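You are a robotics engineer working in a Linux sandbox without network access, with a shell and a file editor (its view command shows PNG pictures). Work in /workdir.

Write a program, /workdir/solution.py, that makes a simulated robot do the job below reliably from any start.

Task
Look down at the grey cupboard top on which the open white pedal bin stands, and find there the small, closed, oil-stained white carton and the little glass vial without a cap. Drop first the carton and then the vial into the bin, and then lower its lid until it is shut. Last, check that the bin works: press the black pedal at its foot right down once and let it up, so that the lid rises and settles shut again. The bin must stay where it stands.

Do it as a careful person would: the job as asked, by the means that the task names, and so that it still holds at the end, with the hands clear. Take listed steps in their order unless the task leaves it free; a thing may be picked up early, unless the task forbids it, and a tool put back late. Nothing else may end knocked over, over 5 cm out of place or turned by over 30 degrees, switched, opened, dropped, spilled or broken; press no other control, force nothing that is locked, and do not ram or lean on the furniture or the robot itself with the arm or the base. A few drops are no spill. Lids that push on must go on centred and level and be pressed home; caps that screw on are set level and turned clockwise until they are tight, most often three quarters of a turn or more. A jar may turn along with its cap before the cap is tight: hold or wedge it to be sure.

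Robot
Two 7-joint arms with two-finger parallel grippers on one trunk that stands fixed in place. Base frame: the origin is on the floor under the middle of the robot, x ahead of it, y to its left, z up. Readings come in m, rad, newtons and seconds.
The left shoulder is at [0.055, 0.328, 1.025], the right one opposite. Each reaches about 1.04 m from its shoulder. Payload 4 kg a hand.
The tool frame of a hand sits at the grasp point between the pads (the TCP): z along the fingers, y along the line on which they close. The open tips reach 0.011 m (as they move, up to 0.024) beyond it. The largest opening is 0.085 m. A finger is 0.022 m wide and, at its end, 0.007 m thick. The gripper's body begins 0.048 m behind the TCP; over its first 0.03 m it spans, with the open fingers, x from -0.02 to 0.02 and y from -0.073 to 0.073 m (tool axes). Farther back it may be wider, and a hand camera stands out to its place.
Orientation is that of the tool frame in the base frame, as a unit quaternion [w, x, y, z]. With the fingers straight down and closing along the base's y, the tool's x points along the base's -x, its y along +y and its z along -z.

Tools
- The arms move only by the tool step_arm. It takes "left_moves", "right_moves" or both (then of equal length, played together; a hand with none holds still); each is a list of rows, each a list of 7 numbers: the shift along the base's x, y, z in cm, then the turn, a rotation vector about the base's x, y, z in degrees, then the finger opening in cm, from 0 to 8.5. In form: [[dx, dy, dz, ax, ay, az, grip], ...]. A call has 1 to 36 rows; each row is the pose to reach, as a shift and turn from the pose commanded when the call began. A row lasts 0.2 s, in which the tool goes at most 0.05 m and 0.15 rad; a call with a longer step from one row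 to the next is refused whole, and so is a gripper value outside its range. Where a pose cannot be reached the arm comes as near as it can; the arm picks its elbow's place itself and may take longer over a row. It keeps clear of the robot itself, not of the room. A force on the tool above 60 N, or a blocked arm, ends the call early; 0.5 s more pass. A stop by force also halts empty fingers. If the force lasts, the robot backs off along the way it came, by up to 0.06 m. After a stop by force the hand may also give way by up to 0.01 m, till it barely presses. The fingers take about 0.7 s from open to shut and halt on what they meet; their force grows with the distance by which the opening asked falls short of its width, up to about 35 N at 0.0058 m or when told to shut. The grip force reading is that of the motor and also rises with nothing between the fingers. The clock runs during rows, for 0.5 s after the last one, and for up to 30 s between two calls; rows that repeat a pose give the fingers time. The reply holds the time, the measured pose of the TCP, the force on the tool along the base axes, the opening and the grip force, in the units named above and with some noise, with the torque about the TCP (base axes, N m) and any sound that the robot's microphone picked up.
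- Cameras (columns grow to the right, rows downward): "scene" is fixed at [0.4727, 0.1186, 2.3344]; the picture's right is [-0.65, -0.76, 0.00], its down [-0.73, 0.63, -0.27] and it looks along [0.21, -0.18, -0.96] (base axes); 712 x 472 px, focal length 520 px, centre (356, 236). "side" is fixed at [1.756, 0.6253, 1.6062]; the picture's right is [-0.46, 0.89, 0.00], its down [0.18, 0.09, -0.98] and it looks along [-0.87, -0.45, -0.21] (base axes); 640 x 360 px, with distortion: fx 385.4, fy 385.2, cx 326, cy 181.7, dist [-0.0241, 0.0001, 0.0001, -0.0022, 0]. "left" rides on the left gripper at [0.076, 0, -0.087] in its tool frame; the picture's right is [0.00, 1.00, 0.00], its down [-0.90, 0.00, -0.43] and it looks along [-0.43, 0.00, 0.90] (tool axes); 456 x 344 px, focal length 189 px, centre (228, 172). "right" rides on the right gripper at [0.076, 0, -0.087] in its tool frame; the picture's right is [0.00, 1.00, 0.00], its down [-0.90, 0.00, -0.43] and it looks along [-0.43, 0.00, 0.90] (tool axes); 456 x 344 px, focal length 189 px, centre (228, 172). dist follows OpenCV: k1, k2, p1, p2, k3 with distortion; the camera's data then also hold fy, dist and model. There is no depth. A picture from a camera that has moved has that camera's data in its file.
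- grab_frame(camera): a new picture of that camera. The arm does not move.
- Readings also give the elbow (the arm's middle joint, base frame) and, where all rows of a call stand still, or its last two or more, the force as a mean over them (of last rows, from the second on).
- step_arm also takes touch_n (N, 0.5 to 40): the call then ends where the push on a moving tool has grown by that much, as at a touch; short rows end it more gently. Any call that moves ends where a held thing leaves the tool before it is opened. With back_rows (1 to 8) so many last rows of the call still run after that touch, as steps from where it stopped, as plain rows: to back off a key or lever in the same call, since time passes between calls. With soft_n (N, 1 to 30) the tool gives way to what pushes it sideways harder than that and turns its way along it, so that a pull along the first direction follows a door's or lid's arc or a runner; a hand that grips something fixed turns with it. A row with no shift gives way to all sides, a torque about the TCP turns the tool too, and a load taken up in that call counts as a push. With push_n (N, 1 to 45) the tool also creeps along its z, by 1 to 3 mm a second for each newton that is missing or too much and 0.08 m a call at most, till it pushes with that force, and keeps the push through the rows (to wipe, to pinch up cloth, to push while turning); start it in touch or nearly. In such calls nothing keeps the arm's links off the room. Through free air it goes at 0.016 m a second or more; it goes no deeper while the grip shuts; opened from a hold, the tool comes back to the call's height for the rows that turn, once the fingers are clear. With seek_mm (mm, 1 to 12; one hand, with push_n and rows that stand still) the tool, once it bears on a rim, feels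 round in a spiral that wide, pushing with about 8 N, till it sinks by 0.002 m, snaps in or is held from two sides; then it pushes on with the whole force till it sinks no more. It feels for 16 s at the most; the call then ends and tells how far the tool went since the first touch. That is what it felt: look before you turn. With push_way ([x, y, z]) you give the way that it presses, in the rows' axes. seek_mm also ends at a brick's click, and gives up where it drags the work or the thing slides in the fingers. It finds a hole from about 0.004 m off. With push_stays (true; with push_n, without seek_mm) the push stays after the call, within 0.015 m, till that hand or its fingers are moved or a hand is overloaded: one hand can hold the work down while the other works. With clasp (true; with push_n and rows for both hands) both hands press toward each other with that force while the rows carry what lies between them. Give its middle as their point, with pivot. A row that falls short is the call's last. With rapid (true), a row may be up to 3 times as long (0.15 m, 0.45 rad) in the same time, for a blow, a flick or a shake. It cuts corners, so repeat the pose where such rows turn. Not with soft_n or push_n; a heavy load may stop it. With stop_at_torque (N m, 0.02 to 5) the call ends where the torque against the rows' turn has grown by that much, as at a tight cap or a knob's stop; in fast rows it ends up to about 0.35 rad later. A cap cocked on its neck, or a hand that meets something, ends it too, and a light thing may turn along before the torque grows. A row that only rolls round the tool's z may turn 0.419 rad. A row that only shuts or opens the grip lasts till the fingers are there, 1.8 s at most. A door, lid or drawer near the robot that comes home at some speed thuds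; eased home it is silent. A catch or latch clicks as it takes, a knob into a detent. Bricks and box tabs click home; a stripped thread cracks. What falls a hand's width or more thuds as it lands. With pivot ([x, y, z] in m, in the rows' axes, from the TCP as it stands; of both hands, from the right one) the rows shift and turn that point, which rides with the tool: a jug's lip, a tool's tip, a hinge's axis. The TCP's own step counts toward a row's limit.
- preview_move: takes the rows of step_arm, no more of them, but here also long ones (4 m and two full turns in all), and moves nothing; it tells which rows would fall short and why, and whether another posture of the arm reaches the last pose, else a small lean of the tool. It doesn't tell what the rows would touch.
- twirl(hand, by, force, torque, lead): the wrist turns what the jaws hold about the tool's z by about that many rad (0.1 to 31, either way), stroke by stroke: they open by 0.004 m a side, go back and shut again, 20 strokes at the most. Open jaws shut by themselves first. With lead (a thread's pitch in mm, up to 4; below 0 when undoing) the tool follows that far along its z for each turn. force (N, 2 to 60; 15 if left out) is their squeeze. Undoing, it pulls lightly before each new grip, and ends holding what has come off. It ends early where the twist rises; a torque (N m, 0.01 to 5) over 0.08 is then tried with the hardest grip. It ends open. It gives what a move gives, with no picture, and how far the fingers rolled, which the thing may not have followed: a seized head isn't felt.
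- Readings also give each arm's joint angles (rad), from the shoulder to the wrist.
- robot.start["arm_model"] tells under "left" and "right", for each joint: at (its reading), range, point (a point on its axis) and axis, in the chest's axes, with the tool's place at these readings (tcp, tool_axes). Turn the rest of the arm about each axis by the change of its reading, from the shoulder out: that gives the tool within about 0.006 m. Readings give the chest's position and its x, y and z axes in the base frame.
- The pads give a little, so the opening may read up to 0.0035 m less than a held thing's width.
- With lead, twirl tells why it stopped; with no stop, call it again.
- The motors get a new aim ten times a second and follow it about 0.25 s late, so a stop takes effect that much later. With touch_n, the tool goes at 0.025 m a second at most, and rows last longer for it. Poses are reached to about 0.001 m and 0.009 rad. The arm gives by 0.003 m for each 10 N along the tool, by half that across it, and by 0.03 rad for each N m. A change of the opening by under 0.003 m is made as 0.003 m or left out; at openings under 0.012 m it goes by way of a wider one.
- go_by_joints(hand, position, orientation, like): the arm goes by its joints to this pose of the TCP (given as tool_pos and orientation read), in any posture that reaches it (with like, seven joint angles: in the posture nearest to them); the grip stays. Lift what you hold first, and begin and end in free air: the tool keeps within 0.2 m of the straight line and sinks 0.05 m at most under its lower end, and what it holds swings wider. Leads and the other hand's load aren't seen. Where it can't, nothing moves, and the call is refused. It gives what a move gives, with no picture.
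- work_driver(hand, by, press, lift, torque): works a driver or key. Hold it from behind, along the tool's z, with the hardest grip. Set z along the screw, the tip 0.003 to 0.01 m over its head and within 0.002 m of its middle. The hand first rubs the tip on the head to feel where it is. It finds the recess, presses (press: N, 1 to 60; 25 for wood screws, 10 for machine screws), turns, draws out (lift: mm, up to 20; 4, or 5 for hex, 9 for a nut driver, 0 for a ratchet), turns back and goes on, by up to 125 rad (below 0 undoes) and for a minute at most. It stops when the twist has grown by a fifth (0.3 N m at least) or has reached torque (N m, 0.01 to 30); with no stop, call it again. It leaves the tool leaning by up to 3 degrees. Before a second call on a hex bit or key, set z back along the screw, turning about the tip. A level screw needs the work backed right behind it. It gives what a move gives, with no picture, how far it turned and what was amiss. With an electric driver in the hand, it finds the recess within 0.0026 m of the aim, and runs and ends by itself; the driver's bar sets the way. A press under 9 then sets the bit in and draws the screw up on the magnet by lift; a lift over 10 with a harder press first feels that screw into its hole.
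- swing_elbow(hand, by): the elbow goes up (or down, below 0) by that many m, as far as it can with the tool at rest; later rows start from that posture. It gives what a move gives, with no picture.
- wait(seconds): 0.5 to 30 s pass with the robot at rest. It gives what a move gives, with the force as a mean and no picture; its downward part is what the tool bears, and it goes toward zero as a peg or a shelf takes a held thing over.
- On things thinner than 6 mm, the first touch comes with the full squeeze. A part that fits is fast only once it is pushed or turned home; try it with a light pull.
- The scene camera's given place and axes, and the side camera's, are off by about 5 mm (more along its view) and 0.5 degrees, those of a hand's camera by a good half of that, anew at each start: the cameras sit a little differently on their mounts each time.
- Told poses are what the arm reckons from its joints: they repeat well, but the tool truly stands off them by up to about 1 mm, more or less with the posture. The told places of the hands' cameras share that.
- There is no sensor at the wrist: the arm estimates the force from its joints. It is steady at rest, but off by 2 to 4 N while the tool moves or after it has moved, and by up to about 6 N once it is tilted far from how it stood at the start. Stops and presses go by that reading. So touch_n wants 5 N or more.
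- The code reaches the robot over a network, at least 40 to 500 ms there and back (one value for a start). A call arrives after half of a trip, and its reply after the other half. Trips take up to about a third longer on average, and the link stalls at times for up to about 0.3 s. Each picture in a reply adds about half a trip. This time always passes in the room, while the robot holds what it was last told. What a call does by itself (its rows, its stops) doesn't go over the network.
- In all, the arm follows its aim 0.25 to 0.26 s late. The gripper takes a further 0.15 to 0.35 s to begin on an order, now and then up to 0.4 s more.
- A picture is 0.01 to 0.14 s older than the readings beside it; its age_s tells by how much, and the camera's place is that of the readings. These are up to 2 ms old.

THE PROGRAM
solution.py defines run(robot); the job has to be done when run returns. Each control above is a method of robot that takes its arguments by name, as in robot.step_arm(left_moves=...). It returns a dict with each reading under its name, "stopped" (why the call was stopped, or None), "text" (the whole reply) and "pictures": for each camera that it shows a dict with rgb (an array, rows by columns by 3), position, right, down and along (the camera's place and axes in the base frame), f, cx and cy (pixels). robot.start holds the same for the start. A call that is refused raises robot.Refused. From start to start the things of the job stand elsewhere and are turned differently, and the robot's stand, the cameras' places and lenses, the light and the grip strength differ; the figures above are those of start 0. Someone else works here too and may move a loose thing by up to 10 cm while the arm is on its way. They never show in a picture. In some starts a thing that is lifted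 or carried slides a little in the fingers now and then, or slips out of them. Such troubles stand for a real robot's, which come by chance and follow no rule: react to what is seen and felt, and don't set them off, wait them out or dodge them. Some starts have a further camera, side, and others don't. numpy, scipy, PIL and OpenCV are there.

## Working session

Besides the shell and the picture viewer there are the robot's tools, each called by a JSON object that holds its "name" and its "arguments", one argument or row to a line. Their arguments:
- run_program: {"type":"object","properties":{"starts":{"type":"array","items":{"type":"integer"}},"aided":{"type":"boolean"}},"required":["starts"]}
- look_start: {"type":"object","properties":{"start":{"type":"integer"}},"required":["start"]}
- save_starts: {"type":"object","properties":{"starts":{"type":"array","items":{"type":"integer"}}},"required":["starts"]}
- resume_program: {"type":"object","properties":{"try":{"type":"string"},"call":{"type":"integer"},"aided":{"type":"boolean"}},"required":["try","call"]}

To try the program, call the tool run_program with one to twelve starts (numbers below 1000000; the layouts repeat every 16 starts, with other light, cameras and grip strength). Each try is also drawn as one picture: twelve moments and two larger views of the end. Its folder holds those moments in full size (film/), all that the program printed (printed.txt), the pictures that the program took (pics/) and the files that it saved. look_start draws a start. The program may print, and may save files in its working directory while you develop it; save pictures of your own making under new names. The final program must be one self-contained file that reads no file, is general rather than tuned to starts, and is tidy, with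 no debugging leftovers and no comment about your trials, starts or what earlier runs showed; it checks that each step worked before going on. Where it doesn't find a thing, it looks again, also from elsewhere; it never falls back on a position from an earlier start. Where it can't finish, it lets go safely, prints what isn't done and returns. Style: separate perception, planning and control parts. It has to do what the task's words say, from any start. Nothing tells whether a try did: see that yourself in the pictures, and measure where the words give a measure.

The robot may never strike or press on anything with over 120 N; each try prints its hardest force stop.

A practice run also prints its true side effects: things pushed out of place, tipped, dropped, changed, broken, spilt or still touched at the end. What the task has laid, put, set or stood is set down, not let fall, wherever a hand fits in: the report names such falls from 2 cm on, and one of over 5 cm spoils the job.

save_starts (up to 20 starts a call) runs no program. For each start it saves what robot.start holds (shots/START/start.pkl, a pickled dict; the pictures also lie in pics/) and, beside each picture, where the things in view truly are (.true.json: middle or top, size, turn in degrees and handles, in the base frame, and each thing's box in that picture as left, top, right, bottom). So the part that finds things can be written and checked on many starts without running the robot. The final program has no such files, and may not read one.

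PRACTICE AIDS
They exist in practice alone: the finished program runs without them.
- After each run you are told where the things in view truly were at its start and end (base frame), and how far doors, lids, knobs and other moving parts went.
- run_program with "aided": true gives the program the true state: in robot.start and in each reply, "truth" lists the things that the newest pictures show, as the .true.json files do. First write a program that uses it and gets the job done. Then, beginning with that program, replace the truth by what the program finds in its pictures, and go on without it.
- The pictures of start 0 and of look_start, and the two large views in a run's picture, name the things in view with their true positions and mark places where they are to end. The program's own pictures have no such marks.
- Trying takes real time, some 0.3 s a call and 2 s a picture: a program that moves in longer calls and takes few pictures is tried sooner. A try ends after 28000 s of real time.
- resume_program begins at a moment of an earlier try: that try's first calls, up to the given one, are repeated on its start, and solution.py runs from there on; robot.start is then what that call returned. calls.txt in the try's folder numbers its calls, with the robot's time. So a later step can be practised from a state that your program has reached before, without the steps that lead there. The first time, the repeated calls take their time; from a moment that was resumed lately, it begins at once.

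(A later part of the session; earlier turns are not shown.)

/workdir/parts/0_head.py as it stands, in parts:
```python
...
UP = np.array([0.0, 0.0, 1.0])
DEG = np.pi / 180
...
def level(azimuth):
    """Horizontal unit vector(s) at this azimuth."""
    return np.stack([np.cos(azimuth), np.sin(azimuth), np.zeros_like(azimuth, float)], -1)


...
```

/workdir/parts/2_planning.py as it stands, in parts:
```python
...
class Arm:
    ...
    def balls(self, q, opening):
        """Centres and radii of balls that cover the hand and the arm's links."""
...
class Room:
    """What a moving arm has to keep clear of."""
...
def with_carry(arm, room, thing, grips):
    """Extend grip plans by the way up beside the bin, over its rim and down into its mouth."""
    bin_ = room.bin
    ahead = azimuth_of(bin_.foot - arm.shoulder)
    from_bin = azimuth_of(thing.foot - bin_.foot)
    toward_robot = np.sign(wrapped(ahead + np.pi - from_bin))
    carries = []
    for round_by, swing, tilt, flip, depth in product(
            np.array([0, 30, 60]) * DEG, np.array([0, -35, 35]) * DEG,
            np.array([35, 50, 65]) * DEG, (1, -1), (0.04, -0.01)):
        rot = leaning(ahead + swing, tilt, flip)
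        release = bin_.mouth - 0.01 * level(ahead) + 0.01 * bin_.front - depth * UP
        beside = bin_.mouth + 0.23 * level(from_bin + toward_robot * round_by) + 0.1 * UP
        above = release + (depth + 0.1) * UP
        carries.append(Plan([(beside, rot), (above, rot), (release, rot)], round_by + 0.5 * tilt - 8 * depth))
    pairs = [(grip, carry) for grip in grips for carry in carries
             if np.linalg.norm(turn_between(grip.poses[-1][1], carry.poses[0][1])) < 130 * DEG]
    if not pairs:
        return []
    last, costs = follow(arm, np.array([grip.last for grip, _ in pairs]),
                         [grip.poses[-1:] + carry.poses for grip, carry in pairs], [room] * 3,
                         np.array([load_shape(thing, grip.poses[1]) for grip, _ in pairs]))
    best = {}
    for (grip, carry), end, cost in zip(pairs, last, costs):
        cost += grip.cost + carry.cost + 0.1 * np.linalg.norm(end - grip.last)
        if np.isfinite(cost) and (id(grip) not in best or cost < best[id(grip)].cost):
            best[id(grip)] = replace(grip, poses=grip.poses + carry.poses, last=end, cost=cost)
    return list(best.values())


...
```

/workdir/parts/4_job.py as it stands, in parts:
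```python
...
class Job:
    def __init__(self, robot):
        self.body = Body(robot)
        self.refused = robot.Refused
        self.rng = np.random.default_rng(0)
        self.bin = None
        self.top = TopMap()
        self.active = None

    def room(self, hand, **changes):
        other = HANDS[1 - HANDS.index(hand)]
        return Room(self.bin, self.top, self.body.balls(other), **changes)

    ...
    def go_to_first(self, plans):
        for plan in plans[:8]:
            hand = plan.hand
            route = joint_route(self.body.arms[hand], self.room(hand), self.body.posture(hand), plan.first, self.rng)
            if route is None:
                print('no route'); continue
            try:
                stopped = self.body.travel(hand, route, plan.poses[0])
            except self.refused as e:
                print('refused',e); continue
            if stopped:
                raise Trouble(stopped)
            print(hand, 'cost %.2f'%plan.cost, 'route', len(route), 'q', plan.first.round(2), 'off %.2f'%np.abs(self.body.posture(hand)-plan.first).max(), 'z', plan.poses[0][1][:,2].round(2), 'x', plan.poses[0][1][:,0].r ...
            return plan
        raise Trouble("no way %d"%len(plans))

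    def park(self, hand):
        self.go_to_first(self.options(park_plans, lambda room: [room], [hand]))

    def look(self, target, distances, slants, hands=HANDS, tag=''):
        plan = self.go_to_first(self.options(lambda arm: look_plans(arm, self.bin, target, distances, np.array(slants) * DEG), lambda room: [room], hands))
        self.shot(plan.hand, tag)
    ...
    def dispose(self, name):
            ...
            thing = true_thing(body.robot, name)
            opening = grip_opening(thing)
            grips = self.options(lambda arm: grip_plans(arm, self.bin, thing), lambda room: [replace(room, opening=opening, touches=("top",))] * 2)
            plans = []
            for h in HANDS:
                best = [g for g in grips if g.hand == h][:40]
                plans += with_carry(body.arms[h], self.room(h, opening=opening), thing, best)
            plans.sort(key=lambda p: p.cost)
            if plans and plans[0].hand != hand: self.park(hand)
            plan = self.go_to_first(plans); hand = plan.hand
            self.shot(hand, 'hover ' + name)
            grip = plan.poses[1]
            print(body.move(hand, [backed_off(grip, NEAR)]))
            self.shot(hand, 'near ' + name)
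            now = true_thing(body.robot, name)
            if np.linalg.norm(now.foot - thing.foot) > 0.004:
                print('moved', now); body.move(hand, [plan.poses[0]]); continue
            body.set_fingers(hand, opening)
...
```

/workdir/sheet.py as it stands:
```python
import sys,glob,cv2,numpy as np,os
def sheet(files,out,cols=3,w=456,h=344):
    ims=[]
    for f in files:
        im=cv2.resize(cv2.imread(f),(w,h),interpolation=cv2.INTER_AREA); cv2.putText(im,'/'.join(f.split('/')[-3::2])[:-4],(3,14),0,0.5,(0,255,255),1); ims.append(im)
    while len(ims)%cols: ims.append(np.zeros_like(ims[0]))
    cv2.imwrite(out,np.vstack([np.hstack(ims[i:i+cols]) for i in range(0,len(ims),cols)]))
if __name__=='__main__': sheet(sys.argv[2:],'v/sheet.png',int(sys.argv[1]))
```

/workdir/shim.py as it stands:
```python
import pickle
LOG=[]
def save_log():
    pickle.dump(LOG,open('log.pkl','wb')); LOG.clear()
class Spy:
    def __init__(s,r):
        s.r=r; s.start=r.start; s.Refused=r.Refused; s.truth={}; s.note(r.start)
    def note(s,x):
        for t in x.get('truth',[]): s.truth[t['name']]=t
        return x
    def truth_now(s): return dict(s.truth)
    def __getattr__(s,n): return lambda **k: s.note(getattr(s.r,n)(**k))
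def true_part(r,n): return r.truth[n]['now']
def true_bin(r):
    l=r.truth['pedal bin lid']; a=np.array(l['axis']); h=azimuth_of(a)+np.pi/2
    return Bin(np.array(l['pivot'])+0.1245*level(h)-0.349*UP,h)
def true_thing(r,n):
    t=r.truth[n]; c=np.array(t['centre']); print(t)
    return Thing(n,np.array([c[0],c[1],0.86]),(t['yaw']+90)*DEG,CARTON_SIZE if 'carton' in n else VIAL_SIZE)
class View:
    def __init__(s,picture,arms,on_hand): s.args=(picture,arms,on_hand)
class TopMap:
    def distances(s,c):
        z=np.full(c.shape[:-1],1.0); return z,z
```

```bash
cd /workdir; python3 - <<'E'
s=open('parts/2_planning.py').read()
s=s.replace("np.array([35, 50, 65]) * DEG, (1, -1), (0.04, -0.01)):","np.array([35, 50, 65]) * DEG, (1, -1), (0.04, 0.0, -0.04)):")
s=s.replace("release = bin_.mouth - 0.01 * level(ahead) + 0.01 * bin_.front - depth * UP","release = bin_.mouth + 0.01 * bin_.front - depth * UP")
s=s.replace("above = release + (depth + 0.1) * UP","above = release + (depth + 0.09) * UP").replace("round_by) + 0.1 * UP","round_by) + 0.09 * UP")
s=s.replace("round_by + 0.5 * tilt - 8 * depth","round_by + 0.5 * tilt - 15 * depth")
open('parts/2_planning.py','w').write(s)
s=open('parts/4_job.py').read()
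s=s.replace('''        return Room(self.bin, self.top, self.body.balls(other), **changes)''','''        return Room(self.bin, self.top, self.parked.get(other) or self.body.balls(other), **changes)''')
s=s.replace('''        self.active = None
''','''        self.active = None
        self.parked = {}
''')
s=s.replace('''            hand = plan.hand
            route =''','''            hand = plan.hand
            if self.active not in (None, hand): self.park(self.active)
            self.active = hand
            route =''')
s=s.replace('''lambda room: [room], [hand]))

''','''lambda room: [room], [hand]))
        self.parked[hand] = self.body.balls(hand); self.active = None

''')
s=s.replace("            if plans and plans[0].hand != hand: self.park(hand)\n","")
open('parts/4_job.py','w').write(s)
E
cat parts/0_head.py shim.py parts/2_planning.py parts/3_control.py parts/4_job.py > solution.py
(python3 mock0.py 5 2 3 4 6 7 > m1.txt 2>&1 &  OMP_NUM_THREADS=1 python3 mock0.py 8 9 10 12 14 15 >m2.txt 2>&1; wait); cat m1.txt m2.txt | grep -E "====|TROUB|carry|cost [1-9]|time|Error" | cut -c1-130
```

```text
===== 5
right cost 1.19 route 4 q [ 0.95  0.84  0.4   0.66 -0.09  1.63 -1.34] off 0.00 z [ 0.17 -0.13 -0.98] x [ 0.78 -0.59  0.21] 0.0
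carry None 0.016 0.0 [-0.01   0.002 -0.   ] [ 0.57  0.1  -0.82]
carry None 0.016 0.0 [-0.01   0.002 -0.   ] [ 0.57  0.1  -0.82]
left cost 3.48 route 3 q [-0.17  1.08 -1.06  0.92 -1.18  0.68 -1.38] off 0.00 z [ 0.34 -0.9   0.26] x [-0.14 -0.32 -0.94] 0.0
right cost 1.74 route 2 q [0.79 0.02 0.05 2.05 0.7  0.81 1.77] off 0.00 z [ 0.56 -0.12 -0.82] x [-0.8   0.17 -0.57] 0.0
time 45.1441445350647
===== 2
carry None 0.016 0.0 [-0.007  0.007 -0.   ] [ 0.53 -0.23 -0.82]
left cost 1.36 route 3 q [ 0.77  0.68 -0.04  1.05  0.04  0.99 -0.03] off 0.00 z [ 0.29 -0.29 -0.91] x [ 0.65 -0.65  0.41] 0.0
carry None 0.016 0.0 [-0.007  0.007 -0.   ] [ 0.53 -0.23 -0.82]
right cost 3.06 route 2 q [-0.9   0.31 -1.24  1.03 -0.35  1.05  0.6 ] off 0.00 z [ 0.62  0.66 -0.42] x [0.34 0.25 0.9 ] 0.0
left cost 1.71 route 2 q [ 0.22  0.03  0.36  2.05 -0.71  0.81 -1.78] off 0.00 z [ 0.41 -0.41 -0.82] x [-0.58  0.58 -0.57] 0.0
time 46.46828365325928
===== 3
left cost 1.48 route 1 q [ 0.04  0.6   0.26  1.07 -0.15  1.48 -0.73] off 0.00 z [ 0.  0. -1.] x [0.6 0.8 0. ] 0.0
carry None 0.016 0.0 [-0.007  0.007  0.04 ] [ 0.64 -0.42 -0.64]
right cost 1.81 route 1 q [-0.48  0.7  -1.02  1.26  0.68  1.3  -0.46] off 0.00 z [ 0.21  0.01 -0.98] x [0.98 0.03 0.21] 0.0
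carry None 0.016 0.02 [-0.007  0.007  0.04 ] [ 0.71  0.29 -0.64]
right cost 2.33 route 1 q [-0.45  0.32  0.06  0.97 -1.1   1.48  1.13] off 0.00 z [ 0.62  0.66 -0.42] x [0.34 0.25 0.9 ] 0.0
right cost 1.72 route 3 q [1.05 0.87 0.1  0.71 0.52 1.68 1.4 ] off 0.00 z [ 0.41 -0.41 -0.82] x [-0.58  0.58 -0.57] 0.0
time 48.96810221672058
===== 4
left cost 1.23 route 1 q [ 0.1   0.73  0.71  0.95 -0.45  1.59 -2.57] off 0.00 z [ 0.  0. -1.] x [-0.99  0.1   0.  ] 0.0
carry None 0.016 0.0 [-0.007  0.007  0.04 ] [ 0.67 -0.37 -0.64]
right cost 1.83 route 2 q [-0.29  0.65 -0.94  1.28  0.68  1.32 -0.9 ] off 0.00 z [ 0.2  -0.05 -0.98] x [ 0.95 -0.25  0.21] 0.0
carry None 0.016 0.01 [-0.007  0.007  0.04 ] [ 0.9  -0.13 -0.42]
right cost 1.97 route 2 q [-0.75  0.31 -0.62  1.04 -0.78  1.21  0.98] off 0.00 z [ 0.62  0.66 -0.42] x [0.34 0.25 0.9 ] 0.0
left cost 1.73 route 2 q [ 0.71  0.15  0.63  1.94 -0.73  0.72 -1.99] off 0.00 z [ 0.41 -0.41 -0.82] x [-0.58  0.58 -0.57] 0.0
time 42.36351776123047
===== 6
left cost 1.29 route 1 q [-2.62 -0.75 -2.32  0.96 -0.52  1.61 -2.01] off 0.00 z [ 0.  0. -1.] x [-0.53  0.85  0.  ] 0.0
carry None 0.016 0.0 [-0.007  0.007  0.04 ] [ 0.63 -0.43 -0.64]
right cost 1.21 route 1 q [-2.78 -0.73 -2.11  1.12 -0.61  1.59 -2.69] off 0.00 z [ 0.  0. -1.] x [-1.    0.07  0.  ] 0.0
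carry None 0.016 0.0 [-0.007  0.007  0.04 ] [ 0.72  0.27 -0.64]
right cost 1.05 route 4 q [-0.22  0.42 -1.16  0.9   0.57  1.62 -0.31] off 0.00 z [ 0.39  0.14 -0.91] x [0.85 0.32 0.41] 0.0
right cost 2.24 route 3 q [ 2.01 -0.79  1.26  0.95  0.35  1.24  0.49] off 0.00 z [ 0.62  0.66 -0.42] x [0.34 0.25 0.9 ] 0.0
right cost 1.69 route 3 q [1.13 0.82 0.34 0.84 0.36 1.58 1.46] off 0.00 z [ 0.41 -0.41 -0.82] x [-0.58  0.58 -0.57] 0.0
time 58.35471725463867
===== 7
left cost 1.22 route 4 q [-0.43  0.86 -1.13  0.96  0.76  1.68  0.11] off 0.00 z [ 0.  0. -1.] x [ 0.87 -0.5   0.  ] 0.0
carry None 0.016 0.0 [-0.007  0.007 -0.   ] [ 0.53 -0.22 -0.82]
right cost 1.80 route 1 q [-0.18  0.7  -1.02  1.24  0.68  1.31 -0.46] off 0.00 z [ 0.2   0.07 -0.98] x [0.93 0.31 0.21] 0.0
carry None 0.016 0.02 [-0.007  0.007  0.04 ] [ 0.63  0.43 -0.64]
right cost 1.96 route 2 q [-0.36  0.09 -0.17  1.85 -1.79  1.02 -1.21] off 0.00 z [ 0.71  0.71 -0.  ] x [-0.05  0.05 -1.  ] 0.0
left cost 1.72 route 2 q [-0.24  0.08 -0.13  1.99 -0.67  0.79 -1.82] off 0.00 z [ 0.41 -0.41 -0.82] x [-0.58  0.58 -0.57] 0.0
time 40.81185555458069
===== 8
left cost 1.52 route 1 q [ 0.09  0.61  0.12  1.06 -0.07  1.48 -0.39] off 0.00 z [ 0.  0. -1.] x [0.92 0.39 0.  ] 0.0
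carry None 0.016 0.0 [-0.007  0.007  0.04 ] [ 0.65 -0.41 -0.64]
right cost 1.38 route 1 q [-2.96 -0.76 -2.32  0.94 -0.53  1.62 -1.62] off 0.00 z [ 0.  0. -1.] x [-0.48 -0.88  0.  ] 0.0
carry None 0.016 0.0 [-0.007  0.007  0.04 ] [ 0.75 -0.17 -0.64]
right cost 2.61 route 1 q [-0.44  0.31  0.06  0.98 -1.1   1.46  1.13] off 0.00 z [ 0.62  0.66 -0.42] x [0.34 0.25 0.9 ] 0.0
right cost 1.72 route 3 q [1.06 0.88 0.12 0.68 0.51 1.69 1.41] off 0.00 z [ 0.41 -0.41 -0.82] x [-0.58  0.58 -0.57] 0.0
time 53.697319984436035
===== 9
left cost 1.45 route 1 q [-2.83 -0.58 -2.47  1.2  -0.35  1.47 -0.92] off 0.00 z [ 0.  0. -1.] x [0.34 0.94 0.  ] 0.0
carry None 0.016 0.0 [-0.007  0.007  0.04 ] [ 0.66 -0.38 -0.64]
right cost 1.63 route 1 q [-2.95 -0.73 -2.33  1.   -0.5   1.59 -1.62] off 0.00 z [ 0.  0. -1.] x [-0.49 -0.87  0.  ] 0.0
carry None 0.016 0.0 [-0.007  0.007  0.04 ] [ 0.76 -0.11 -0.64]
right cost 2.36 route 2 q [-0.06  0.22  0.46  1.12 -1.18  1.44  1.15] off 0.00 z [ 0.62  0.66 -0.42] x [0.34 0.25 0.9 ] 0.0
left cost 1.74 route 2 q [-2.41 -0.14 -2.45  1.95 -0.75  0.74 -1.94] off 0.00 z [ 0.41 -0.41 -0.82] x [-0.58  0.58 -0.57] 0.0
time 53.526395082473755
===== 10
left cost 1.35 route 1 q [-2.76 -0.84 -2.28  0.78 -0.61  1.71 -1.85] off 0.00 z [ 0.  0. -1.] x [-0.45  0.89  0.  ] 0.0
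carry None 0.016 0.0 [-0.007  0.007  0.04 ] [ 0.67 -0.37 -0.64]
right cost 1.20 route 1 q [-2.66 -0.73 -2.14  1.09 -0.6   1.59 -2.71] off 0.00 z [ 0.  0. -1.] x [-1.   -0.07  0.  ] 0.0
carry None 0.016 0.0 [-0.007  0.007  0.04 ] [ 0.68  0.35 -0.64]
right cost 2.17 route 1 q [-0.74  0.31 -0.62  1.05 -0.78  1.21  0.98] off 0.00 z [ 0.62  0.66 -0.42] x [0.34 0.25 0.9 ] 0.0
left cost 1.73 route 2 q [-2.23 -0.24 -2.15  1.9  -0.89  0.85 -1.81] off 0.00 z [ 0.41 -0.41 -0.82] x [-0.58  0.58 -0.57] 0.0
time 44.13249230384827
===== 12
left cost 1.52 route 1 q [-2.87 -0.76 -2.56  0.84 -0.39  1.62 -0.37] off 0.00 z [ 0.  0. -1.] x [0.87 0.5  0.  ] 0.0
carry None 0.016 0.0 [-0.007  0.007  0.04 ] [ 0.66 -0.39 -0.64]
right cost 1.60 route 1 q [-2.9  -0.78 -2.35  0.88 -0.53  1.64 -1.64] off 0.00 z [ 0.  0. -1.] x [-0.4  -0.91  0.  ] 0.0
carry None 0.016 0.0 [-0.007  0.007  0.04 ] [ 0.75 -0.14 -0.64]
right cost 2.43 route 2 q [ 0.11  0.34  0.89  1.04 -1.41  1.62  1.19] off 0.00 z [ 0.62  0.66 -0.42] x [0.34 0.25 0.9 ] 0.0
left cost 1.74 route 2 q [-2.37 -0.2  -2.45  1.89 -0.77  0.74 -1.98] off 0.00 z [ 0.41 -0.41 -0.82] x [-0.58  0.58 -0.57] 0.0
time 46.2854905128479
===== 14
left cost 1.57 route 1 q [-0.62  0.96 -1.25  0.87  0.79  1.57  0.58] off 0.00 z [ 0.14 -0.15 -0.98] x [ 0.68 -0.7   0.21] 0.0
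carry None 0.016 0.0 [-0.007  0.007  0.04 ] [ 0.37 -0.83 -0.42]
left cost 1.17 route 1 q [-0.06  0.45 -1.14  1.03  0.62  1.35 -0.35] off 0.00 z [ 0.46 -0.28 -0.84] x [ 0.72 -0.43  0.54] 0.0
right cost 1.82 route 1 q [-0.6   0.76 -1.    1.13  0.71  1.36 -0.43] off 0.00 z [ 0.21 -0.03 -0.98] x [ 0.97 -0.14  0.21] 0.0
carry None 0.016 0.01 [-0.007  0.007  0.04 ] [ 0.71  0.28 -0.64]
right cost 2.30 route 2 q [-0.71  0.47 -0.6   0.8  -0.7   1.31  0.95] off 0.00 z [ 0.62  0.66 -0.42] x [0.34 0.25 0.9 ] 0.0
right cost 1.80 route 3 q [0.99 0.98 0.1  0.48 0.53 1.76 1.5 ] off 0.00 z [ 0.41 -0.41 -0.82] x [-0.58  0.58 -0.57] 0.0
time 43.539839029312134
===== 15
carry None 0.016 0.0 [-0.007  0.007 -0.   ] [ 0.54 -0.18 -0.82]
left cost 1.32 route 3 q [ 0.72  0.54 -0.03  1.3   0.02  0.88 -0.02] off 0.00 z [ 0.3  -0.27 -0.91] x [ 0.68 -0.61  0.41] 0.0
carry None 0.016 0.0 [-0.007  0.007 -0.   ] [ 0.54 -0.18 -0.82]
right cost 2.38 route 2 q [-1.05  0.07 -1.05  1.9  -1.87  0.83 -1.13] off 0.00 z [ 0.71  0.71 -0.  ] x [-0.05  0.05 -1.  ] 0.0
left cost 1.68 route 2 q [ 0.38  0.04  0.74  2.04 -0.75  0.94 -1.58] off 0.00 z [ 0.41 -0.41 -0.82] x [-0.58  0.58 -0.57] 0.0
time 53.606276988983154
```

{"name": "run_program", "arguments": {
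  "starts": [0,11],
  "aided": true
}}

```text
start 0: the program ran to its end; ended at 256 s after 90 calls; force stops 0; side effects: none; picture: runs/005_start0/film.png
truly, at the start (base frame, m): oil-stained carton middle [0.62, 0.297, 0.88], turned 140.0 degrees; bin top [0.692, -0.02, 0.884], turned -135.0 degrees; capless vial middle [0.65, -0.382, 0.877], turned 141.0 degrees; pedal bin lid middle [0.797, -0.125, 1.334], turned to 94.0 degrees (shut 0.0, open 94.0); pedal middle [0.586, 0.086, 0.899], turned to -0.0 degrees (shut 0.0, open 6.0); carton lid middle [0.62, 0.297, 0.902], turned to -0.0 degrees (shut 0.0, open 165.0)
truly, at the end (base frame, m): pedal bin lid middle [0.691, -0.019, 1.223], turned to -0.0 degrees (shut 0.0, open 94.0); pedal middle [0.586, 0.086, 0.899], turned to -0.0 degrees (shut 0.0, open 6.0)
truly, parts that move: pedal bin lid turns from 0 (shut) to 94 (open) degrees: 94 at the start, -0 to 94 on the way, -0 at the end; pedal turns from 0 (shut) to 6 (open) degrees: -0 at the start, -0 to 6.5 on the way, -0 at the end; carton lid turns from 0 (shut) to 165 (open) degrees: -0 at the start, -0 to 4.1 on the way, 3.3 at the end; sample box lid turns from 0 (shut) to 115 (open) degrees: -0 at the start, -0 to -0 on the way, -0 at the end
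aw': 140.0, 'tilt': 0, 'foot_top_z': [0.86, 0.901]}
left cost 1.47 route 1 q [ 0.13  0.63  0.15  1.02 -0.09  1.5  -0.87] off 0.01 z [ 0.  0. -1.] x [0.64 0.77 0.  ] 72.2
None
{'name': 'oil-stained carton', 'centre': [0.62, 0.297, 0.88], 'size': [0.038, 0.118, 0.041], 'yaw': 140.0, 'tilt': 0, 'foot_top_z': [0.86, 0.901]}
None
width 0.0368 35.2
carry None 0.0348 0.03 [-0.007  0.008  0.04 ] [ 0.67 -0.37 -0.64]
thud
left cost 0.60 route 1 q [ 0.46  0.44 -0.11  0.66  0.06  1.62 -0.03] off 0.01 z [ 0.36 -0.2  -0.91] x [ 0.8  -0.44  0.41] 97.7
left cost 0.16 route 2 q [ 0.03 -0.14  0.49  1.15  0.13  1.68 -0.1 ] off 0.01 z [ 0.35  0.24 -0.91] x [0.74 0.52 0.42] 103.5
{'name': 'capless vial', 'centre': [0.65, -0.382, 0.877], 'size': [0.016, 0.016, 0.034], 'yaw': 141.0, 'tilt': 0, 'foot_top_z': [0.86, 0.894]}
right cost 0.29 route 2 q [-2.94 -0.83 -2.12  0.76 -0.72  1.76 -2.79] off 0.08 z [ 0.05 -0.   -1.  ] x [-0.99  0.09 -0.05] 110.0
{'name': 'capless vial', 'centre': [0.65, -0.382, 0.877], 'size': [0.016, 0.016, 0.034], 'yaw': 141.0, 'tilt': 0, 'foot_top_z': [0.86, 0.894]}
right cost 1.80 route 1 q [-2.91 -0.86 -2.09  0.84 -0.73  1.72 -2.36] off 0.07 z [ 0.  0. -1.] x [-0.95 -0.3   0.  ] 121.0
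None
{'name': 'capless vial', 'centre': [0.65, -0.382, 0.877], 'size': [0.016, 0.016, 0.034], 'yaw': 141.0, 'tilt': 0, 'foot_top_z': [0.86, 0.894]}
None
width 0.0156 34.7
carry None 0.0156 0.03 [-0.007  0.007  0.04 ] [ 0.69  0.33 -0.64]
thud
right cost 1.09 route 4 q [ 0.04  0.52 -1.08  0.73  0.66  1.68 -0.29] off 0.01 z [ 0.37  0.18 -0.91] x [0.82 0.4  0.41] 155.3
right cost 0.24 route 2 q [-0.64 -0.11 -0.02  1.14 -0.01  1.68  0.01] off 0.02 z [ 0.35 -0.24 -0.91] x [ 0.74 -0.52  0.42] 160.8
right cost 1.98 route 2 q [-0.72  0.34 -0.61  1.   -0.75  1.22  0.97] off 0.04 z [ 0.62  0.66 -0.42] x [0.34 0.25 0.9 ] 172.6
None [ 0.1 -3.1  0.7] None 94.0
None [ 0.8 -0.3  0.5] None 47.5
None [-1.6 -3.3  1.8] None 15.6
None [-0.8 -1.7  2.9] None -0.0
None [-0.9 -3.   2.9] None -0.0
None [-0.8 -2.6  1.4] None -0.0
right cost 0.41 route 3 q [ 0.74 -0.27  0.85  1.16  0.41  1.74 -0.33] off 0.05 z [ 0.35 -0.24 -0.91] x [ 0.74 -0.52  0.42] 214.5
left cost 1.75 route 2 q [ 0.49  0.17  0.37  1.89 -0.68  0.69 -2.05] off 0.07 z [ 0.41 -0.41 -0.82] x [-0.58  0.58 -0.57] 225.3
None 0.0387 [-0.2  0.3  9.9] click 6.1
None 0.0405 [-3.8  1.4 17.6] None 6.5
None thud
None None
left cost 0.37 route 2 q [ 0.37 -0.19  0.7   1.15  0.23  1.7  -0.18] off 0.07 z [ 0.35  0.24 -0.91] x [0.74 0.52 0.42] 256.3

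start 11: the program ran to its end; ended at 241 s after 87 calls; force stops 0; side effects: none; picture: runs/005_start11/film.png
truly, at the start (base frame, m): oil-stained carton middle [0.877, -0.13, 0.88], turned 27.0 degrees; capless vial middle [0.506, -0.472, 0.877], turned 175.0 degrees; pedal bin lid middle [0.703, -0.526, 1.334], turned to 94.0 degrees (shut 0.0, open 94.0); pedal middle [0.703, -0.228, 0.899], turned to -0.0 degrees (shut 0.0, open 6.0); pedal bin middle [0.703, -0.378, 1.032], turned 180.0 degrees
truly, at the end (base frame, m): oil-stained carton middle [0.654, -0.367, 0.906], turned -93.0 degrees; pedal bin lid middle [0.703, -0.377, 1.223], turned to -0.0 degrees (shut 0.0, open 94.0); pedal middle [0.703, -0.228, 0.899], turned to -0.0 degrees (shut 0.0, open 6.0)
truly, parts that move: pedal bin lid turns from 0 (shut) to 94 (open) degrees: 94 at the start, -0 to 94 on the way, -0 at the end; pedal turns from 0 (shut) to 6 (open) degrees: -0 at the start, -0 to 6.5 on the way, -0 at the end; carton lid turns from 0 (shut) to 165 (open) degrees: -0 at the start, -0 to -0 on the way, -0 at the end; rear dust flap turns from 0 (shut) to 150 (open) degrees: -0 at the start, -0 to 0.7 on the way, 0.7 at the end
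76 route 1 q [ 0.81  0.85  0.81  1.07 -0.29  0.8   1.67] off 0.07 z [ 0.62 -0.14 -0.77] x [-0.22  0.91 -0.34] 71.1
None
{'name': 'oil-stained carton', 'centre': [0.877, -0.13, 0.88], 'size': [0.038, 0.118, 0.041], 'yaw': 27.0, 'tilt': 0, 'foot_top_z': [0.86, 0.901]}
None
width 0.0451 20.4
carry None 0.0448 0.06 [-0.     0.01   0.038] [ 0.9  -0.07 -0.43]
thud
right cost 0.32 route 2 q [ 0.1   0.53  0.65  0.42 -0.45  1.94  0.12] off 0.06 z [ 0.3  -0.02 -0.95] x [ 0.95 -0.08  0.3 ] 99.0
right cost 0.19 route 1 q [ 0.26 -0.14  0.65  1.14  0.17  1.68 -0.15] off 0.07 z [ 0.35 -0.24 -0.91] x [ 0.74 -0.52  0.42] 102.7
{'name': 'capless vial', 'centre': [0.506, -0.472, 0.877], 'size': [0.016, 0.016, 0.034], 'yaw': 175.0, 'tilt': 0, 'foot_top_z': [0.86, 0.894]}
right cost 0.22 route 2 q [ 0.31 -0.18  0.51  2.16  0.22  0.68 -0.23] off 0.03 z [ 0.44 -0.14 -0.89] x [ 0.84 -0.28  0.46] 108.5
{'name': 'capless vial', 'centre': [0.506, -0.472, 0.877], 'size': [0.016, 0.016, 0.034], 'yaw': 175.0, 'tilt': 0, 'foot_top_z': [0.86, 0.894]}
right cost 0.75 route 1 q [ 0.24  0.2   0.67  1.76 -0.17  1.02  0.17] off 0.00 z [ 0.2  -0.06 -0.98] x [ 0.93 -0.3   0.21] 119.9
None
{'name': 'capless vial', 'centre': [0.506, -0.472, 0.877], 'size': [0.016, 0.016, 0.034], 'yaw': 175.0, 'tilt': 0, 'foot_top_z': [0.86, 0.894]}
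None
width 0.0157 21.0
carry None 0.0157 0.04 [0.   0.01 0.  ] [ 0.57 -0.05 -0.82]
thud
right cost 0.08 route 1 q [ 0.08  0.53  0.58  0.42 -0.4   1.93  0.11] off 0.02 z [ 0.3  -0.02 -0.95] x [ 0.95 -0.08  0.3 ] 147.0
right cost 0.18 route 1 q [ 0.26 -0.14  0.65  1.14  0.17  1.68 -0.15] off 0.02 z [ 0.35 -0.24 -0.91] x [ 0.74 -0.52  0.42] 150.8
right cost 1.94 route 1 q [ 0.65 -0.42  0.94  1.49 -0.13  0.84  0.43] off 0.01 z [ 0.91  0.03 -0.42] x [ 0.42 -0.06  0.9 ] 159.6
None [ 0.8  0.9 -2.3] None 94.0
None [0.8 3.6 0.2] None 47.5
None [-0.3  3.5  2. ] None 15.5
None [-0.2  4.3  4.6] None -0.0
None [0.1 4.8 4. ] None -0.0
None [0.  3.8 3.9] None -0.0
right cost 0.34 route 3 q [ 0.58 -0.2   0.83  1.14  0.29  1.71 -0.24] off 0.07 z [ 0.35 -0.24 -0.91] x [ 0.74 -0.52  0.42] 199.8
right cost 2.05 route 3 q [0.52 0.85 0.26 0.64 0.24 1.63 1.67] off 0.05 z [ 0.18 -0.38 -0.91] x [-0.38  0.82 -0.42] 210.2
None 0.0378 [-2.2 -1.8  9. ] click 5.9
None 0.0405 [-3.8 -1.6 13.4] None 6.5
None 0.0406 [-7.  -2.1 21.4] None 6.5
the arm fell short thud
None None
right cost 0.27 route 3 q [ 0.35 -0.16  0.71  1.14  0.2   1.69  2.97] off 0.02 z [ 0.35 -0.24 -0.91] x [-0.74  0.52 -0.42] 240.7
```

View /workdir/runs/005_start0/film.png

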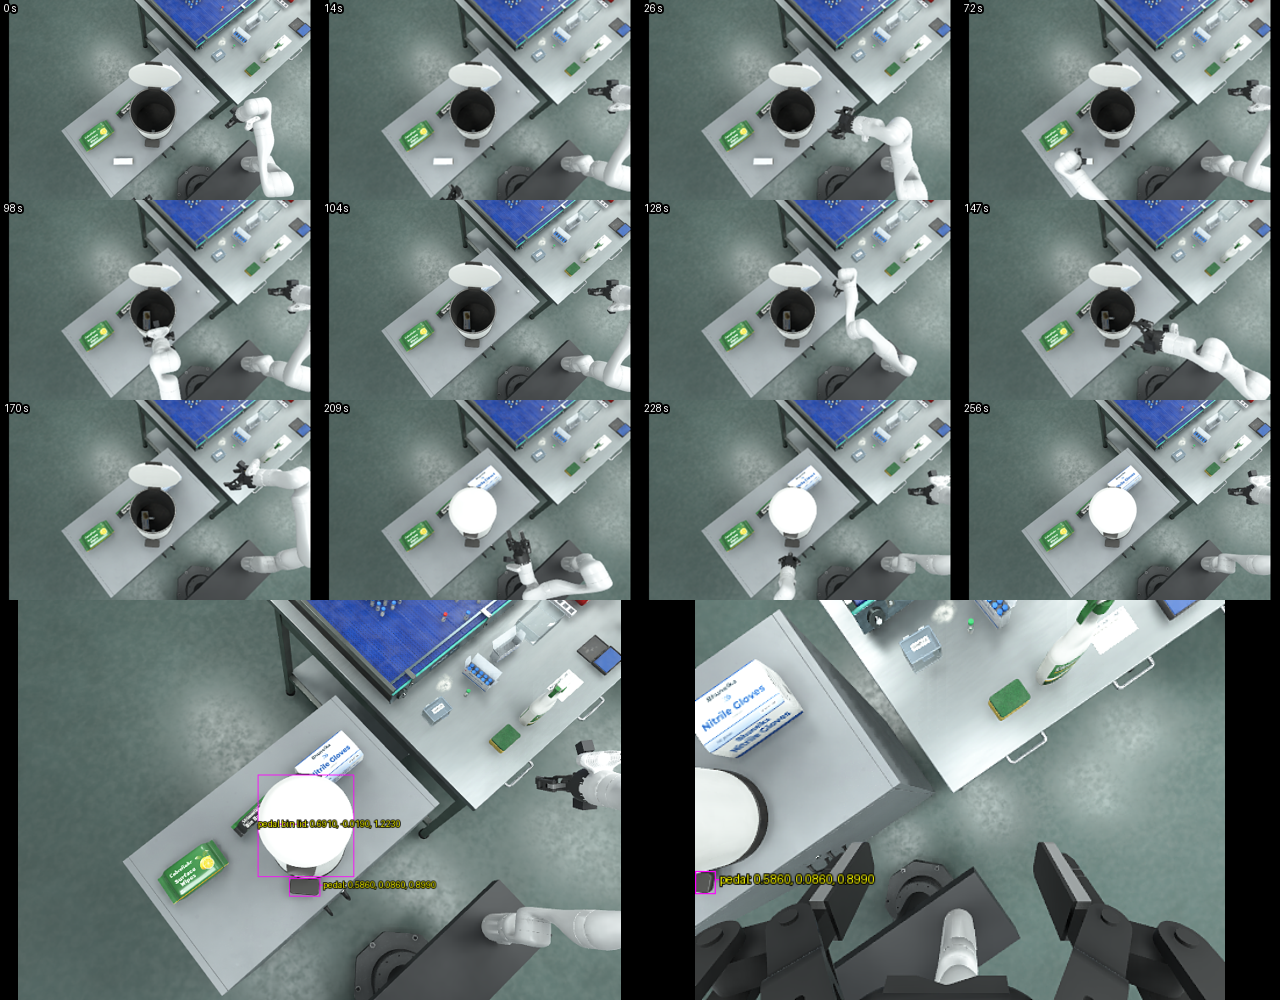

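```bash
cd /workdir; ls runs/005_start0; python3 sheet.py 4 $(ls runs/005_start0/pics/*{left,right}.png | sort | tail -13 | grep -v xx | head -12)
```

```text
calls.txt
film
film.png
log.pkl
pics
printed.txt
solution.py
```

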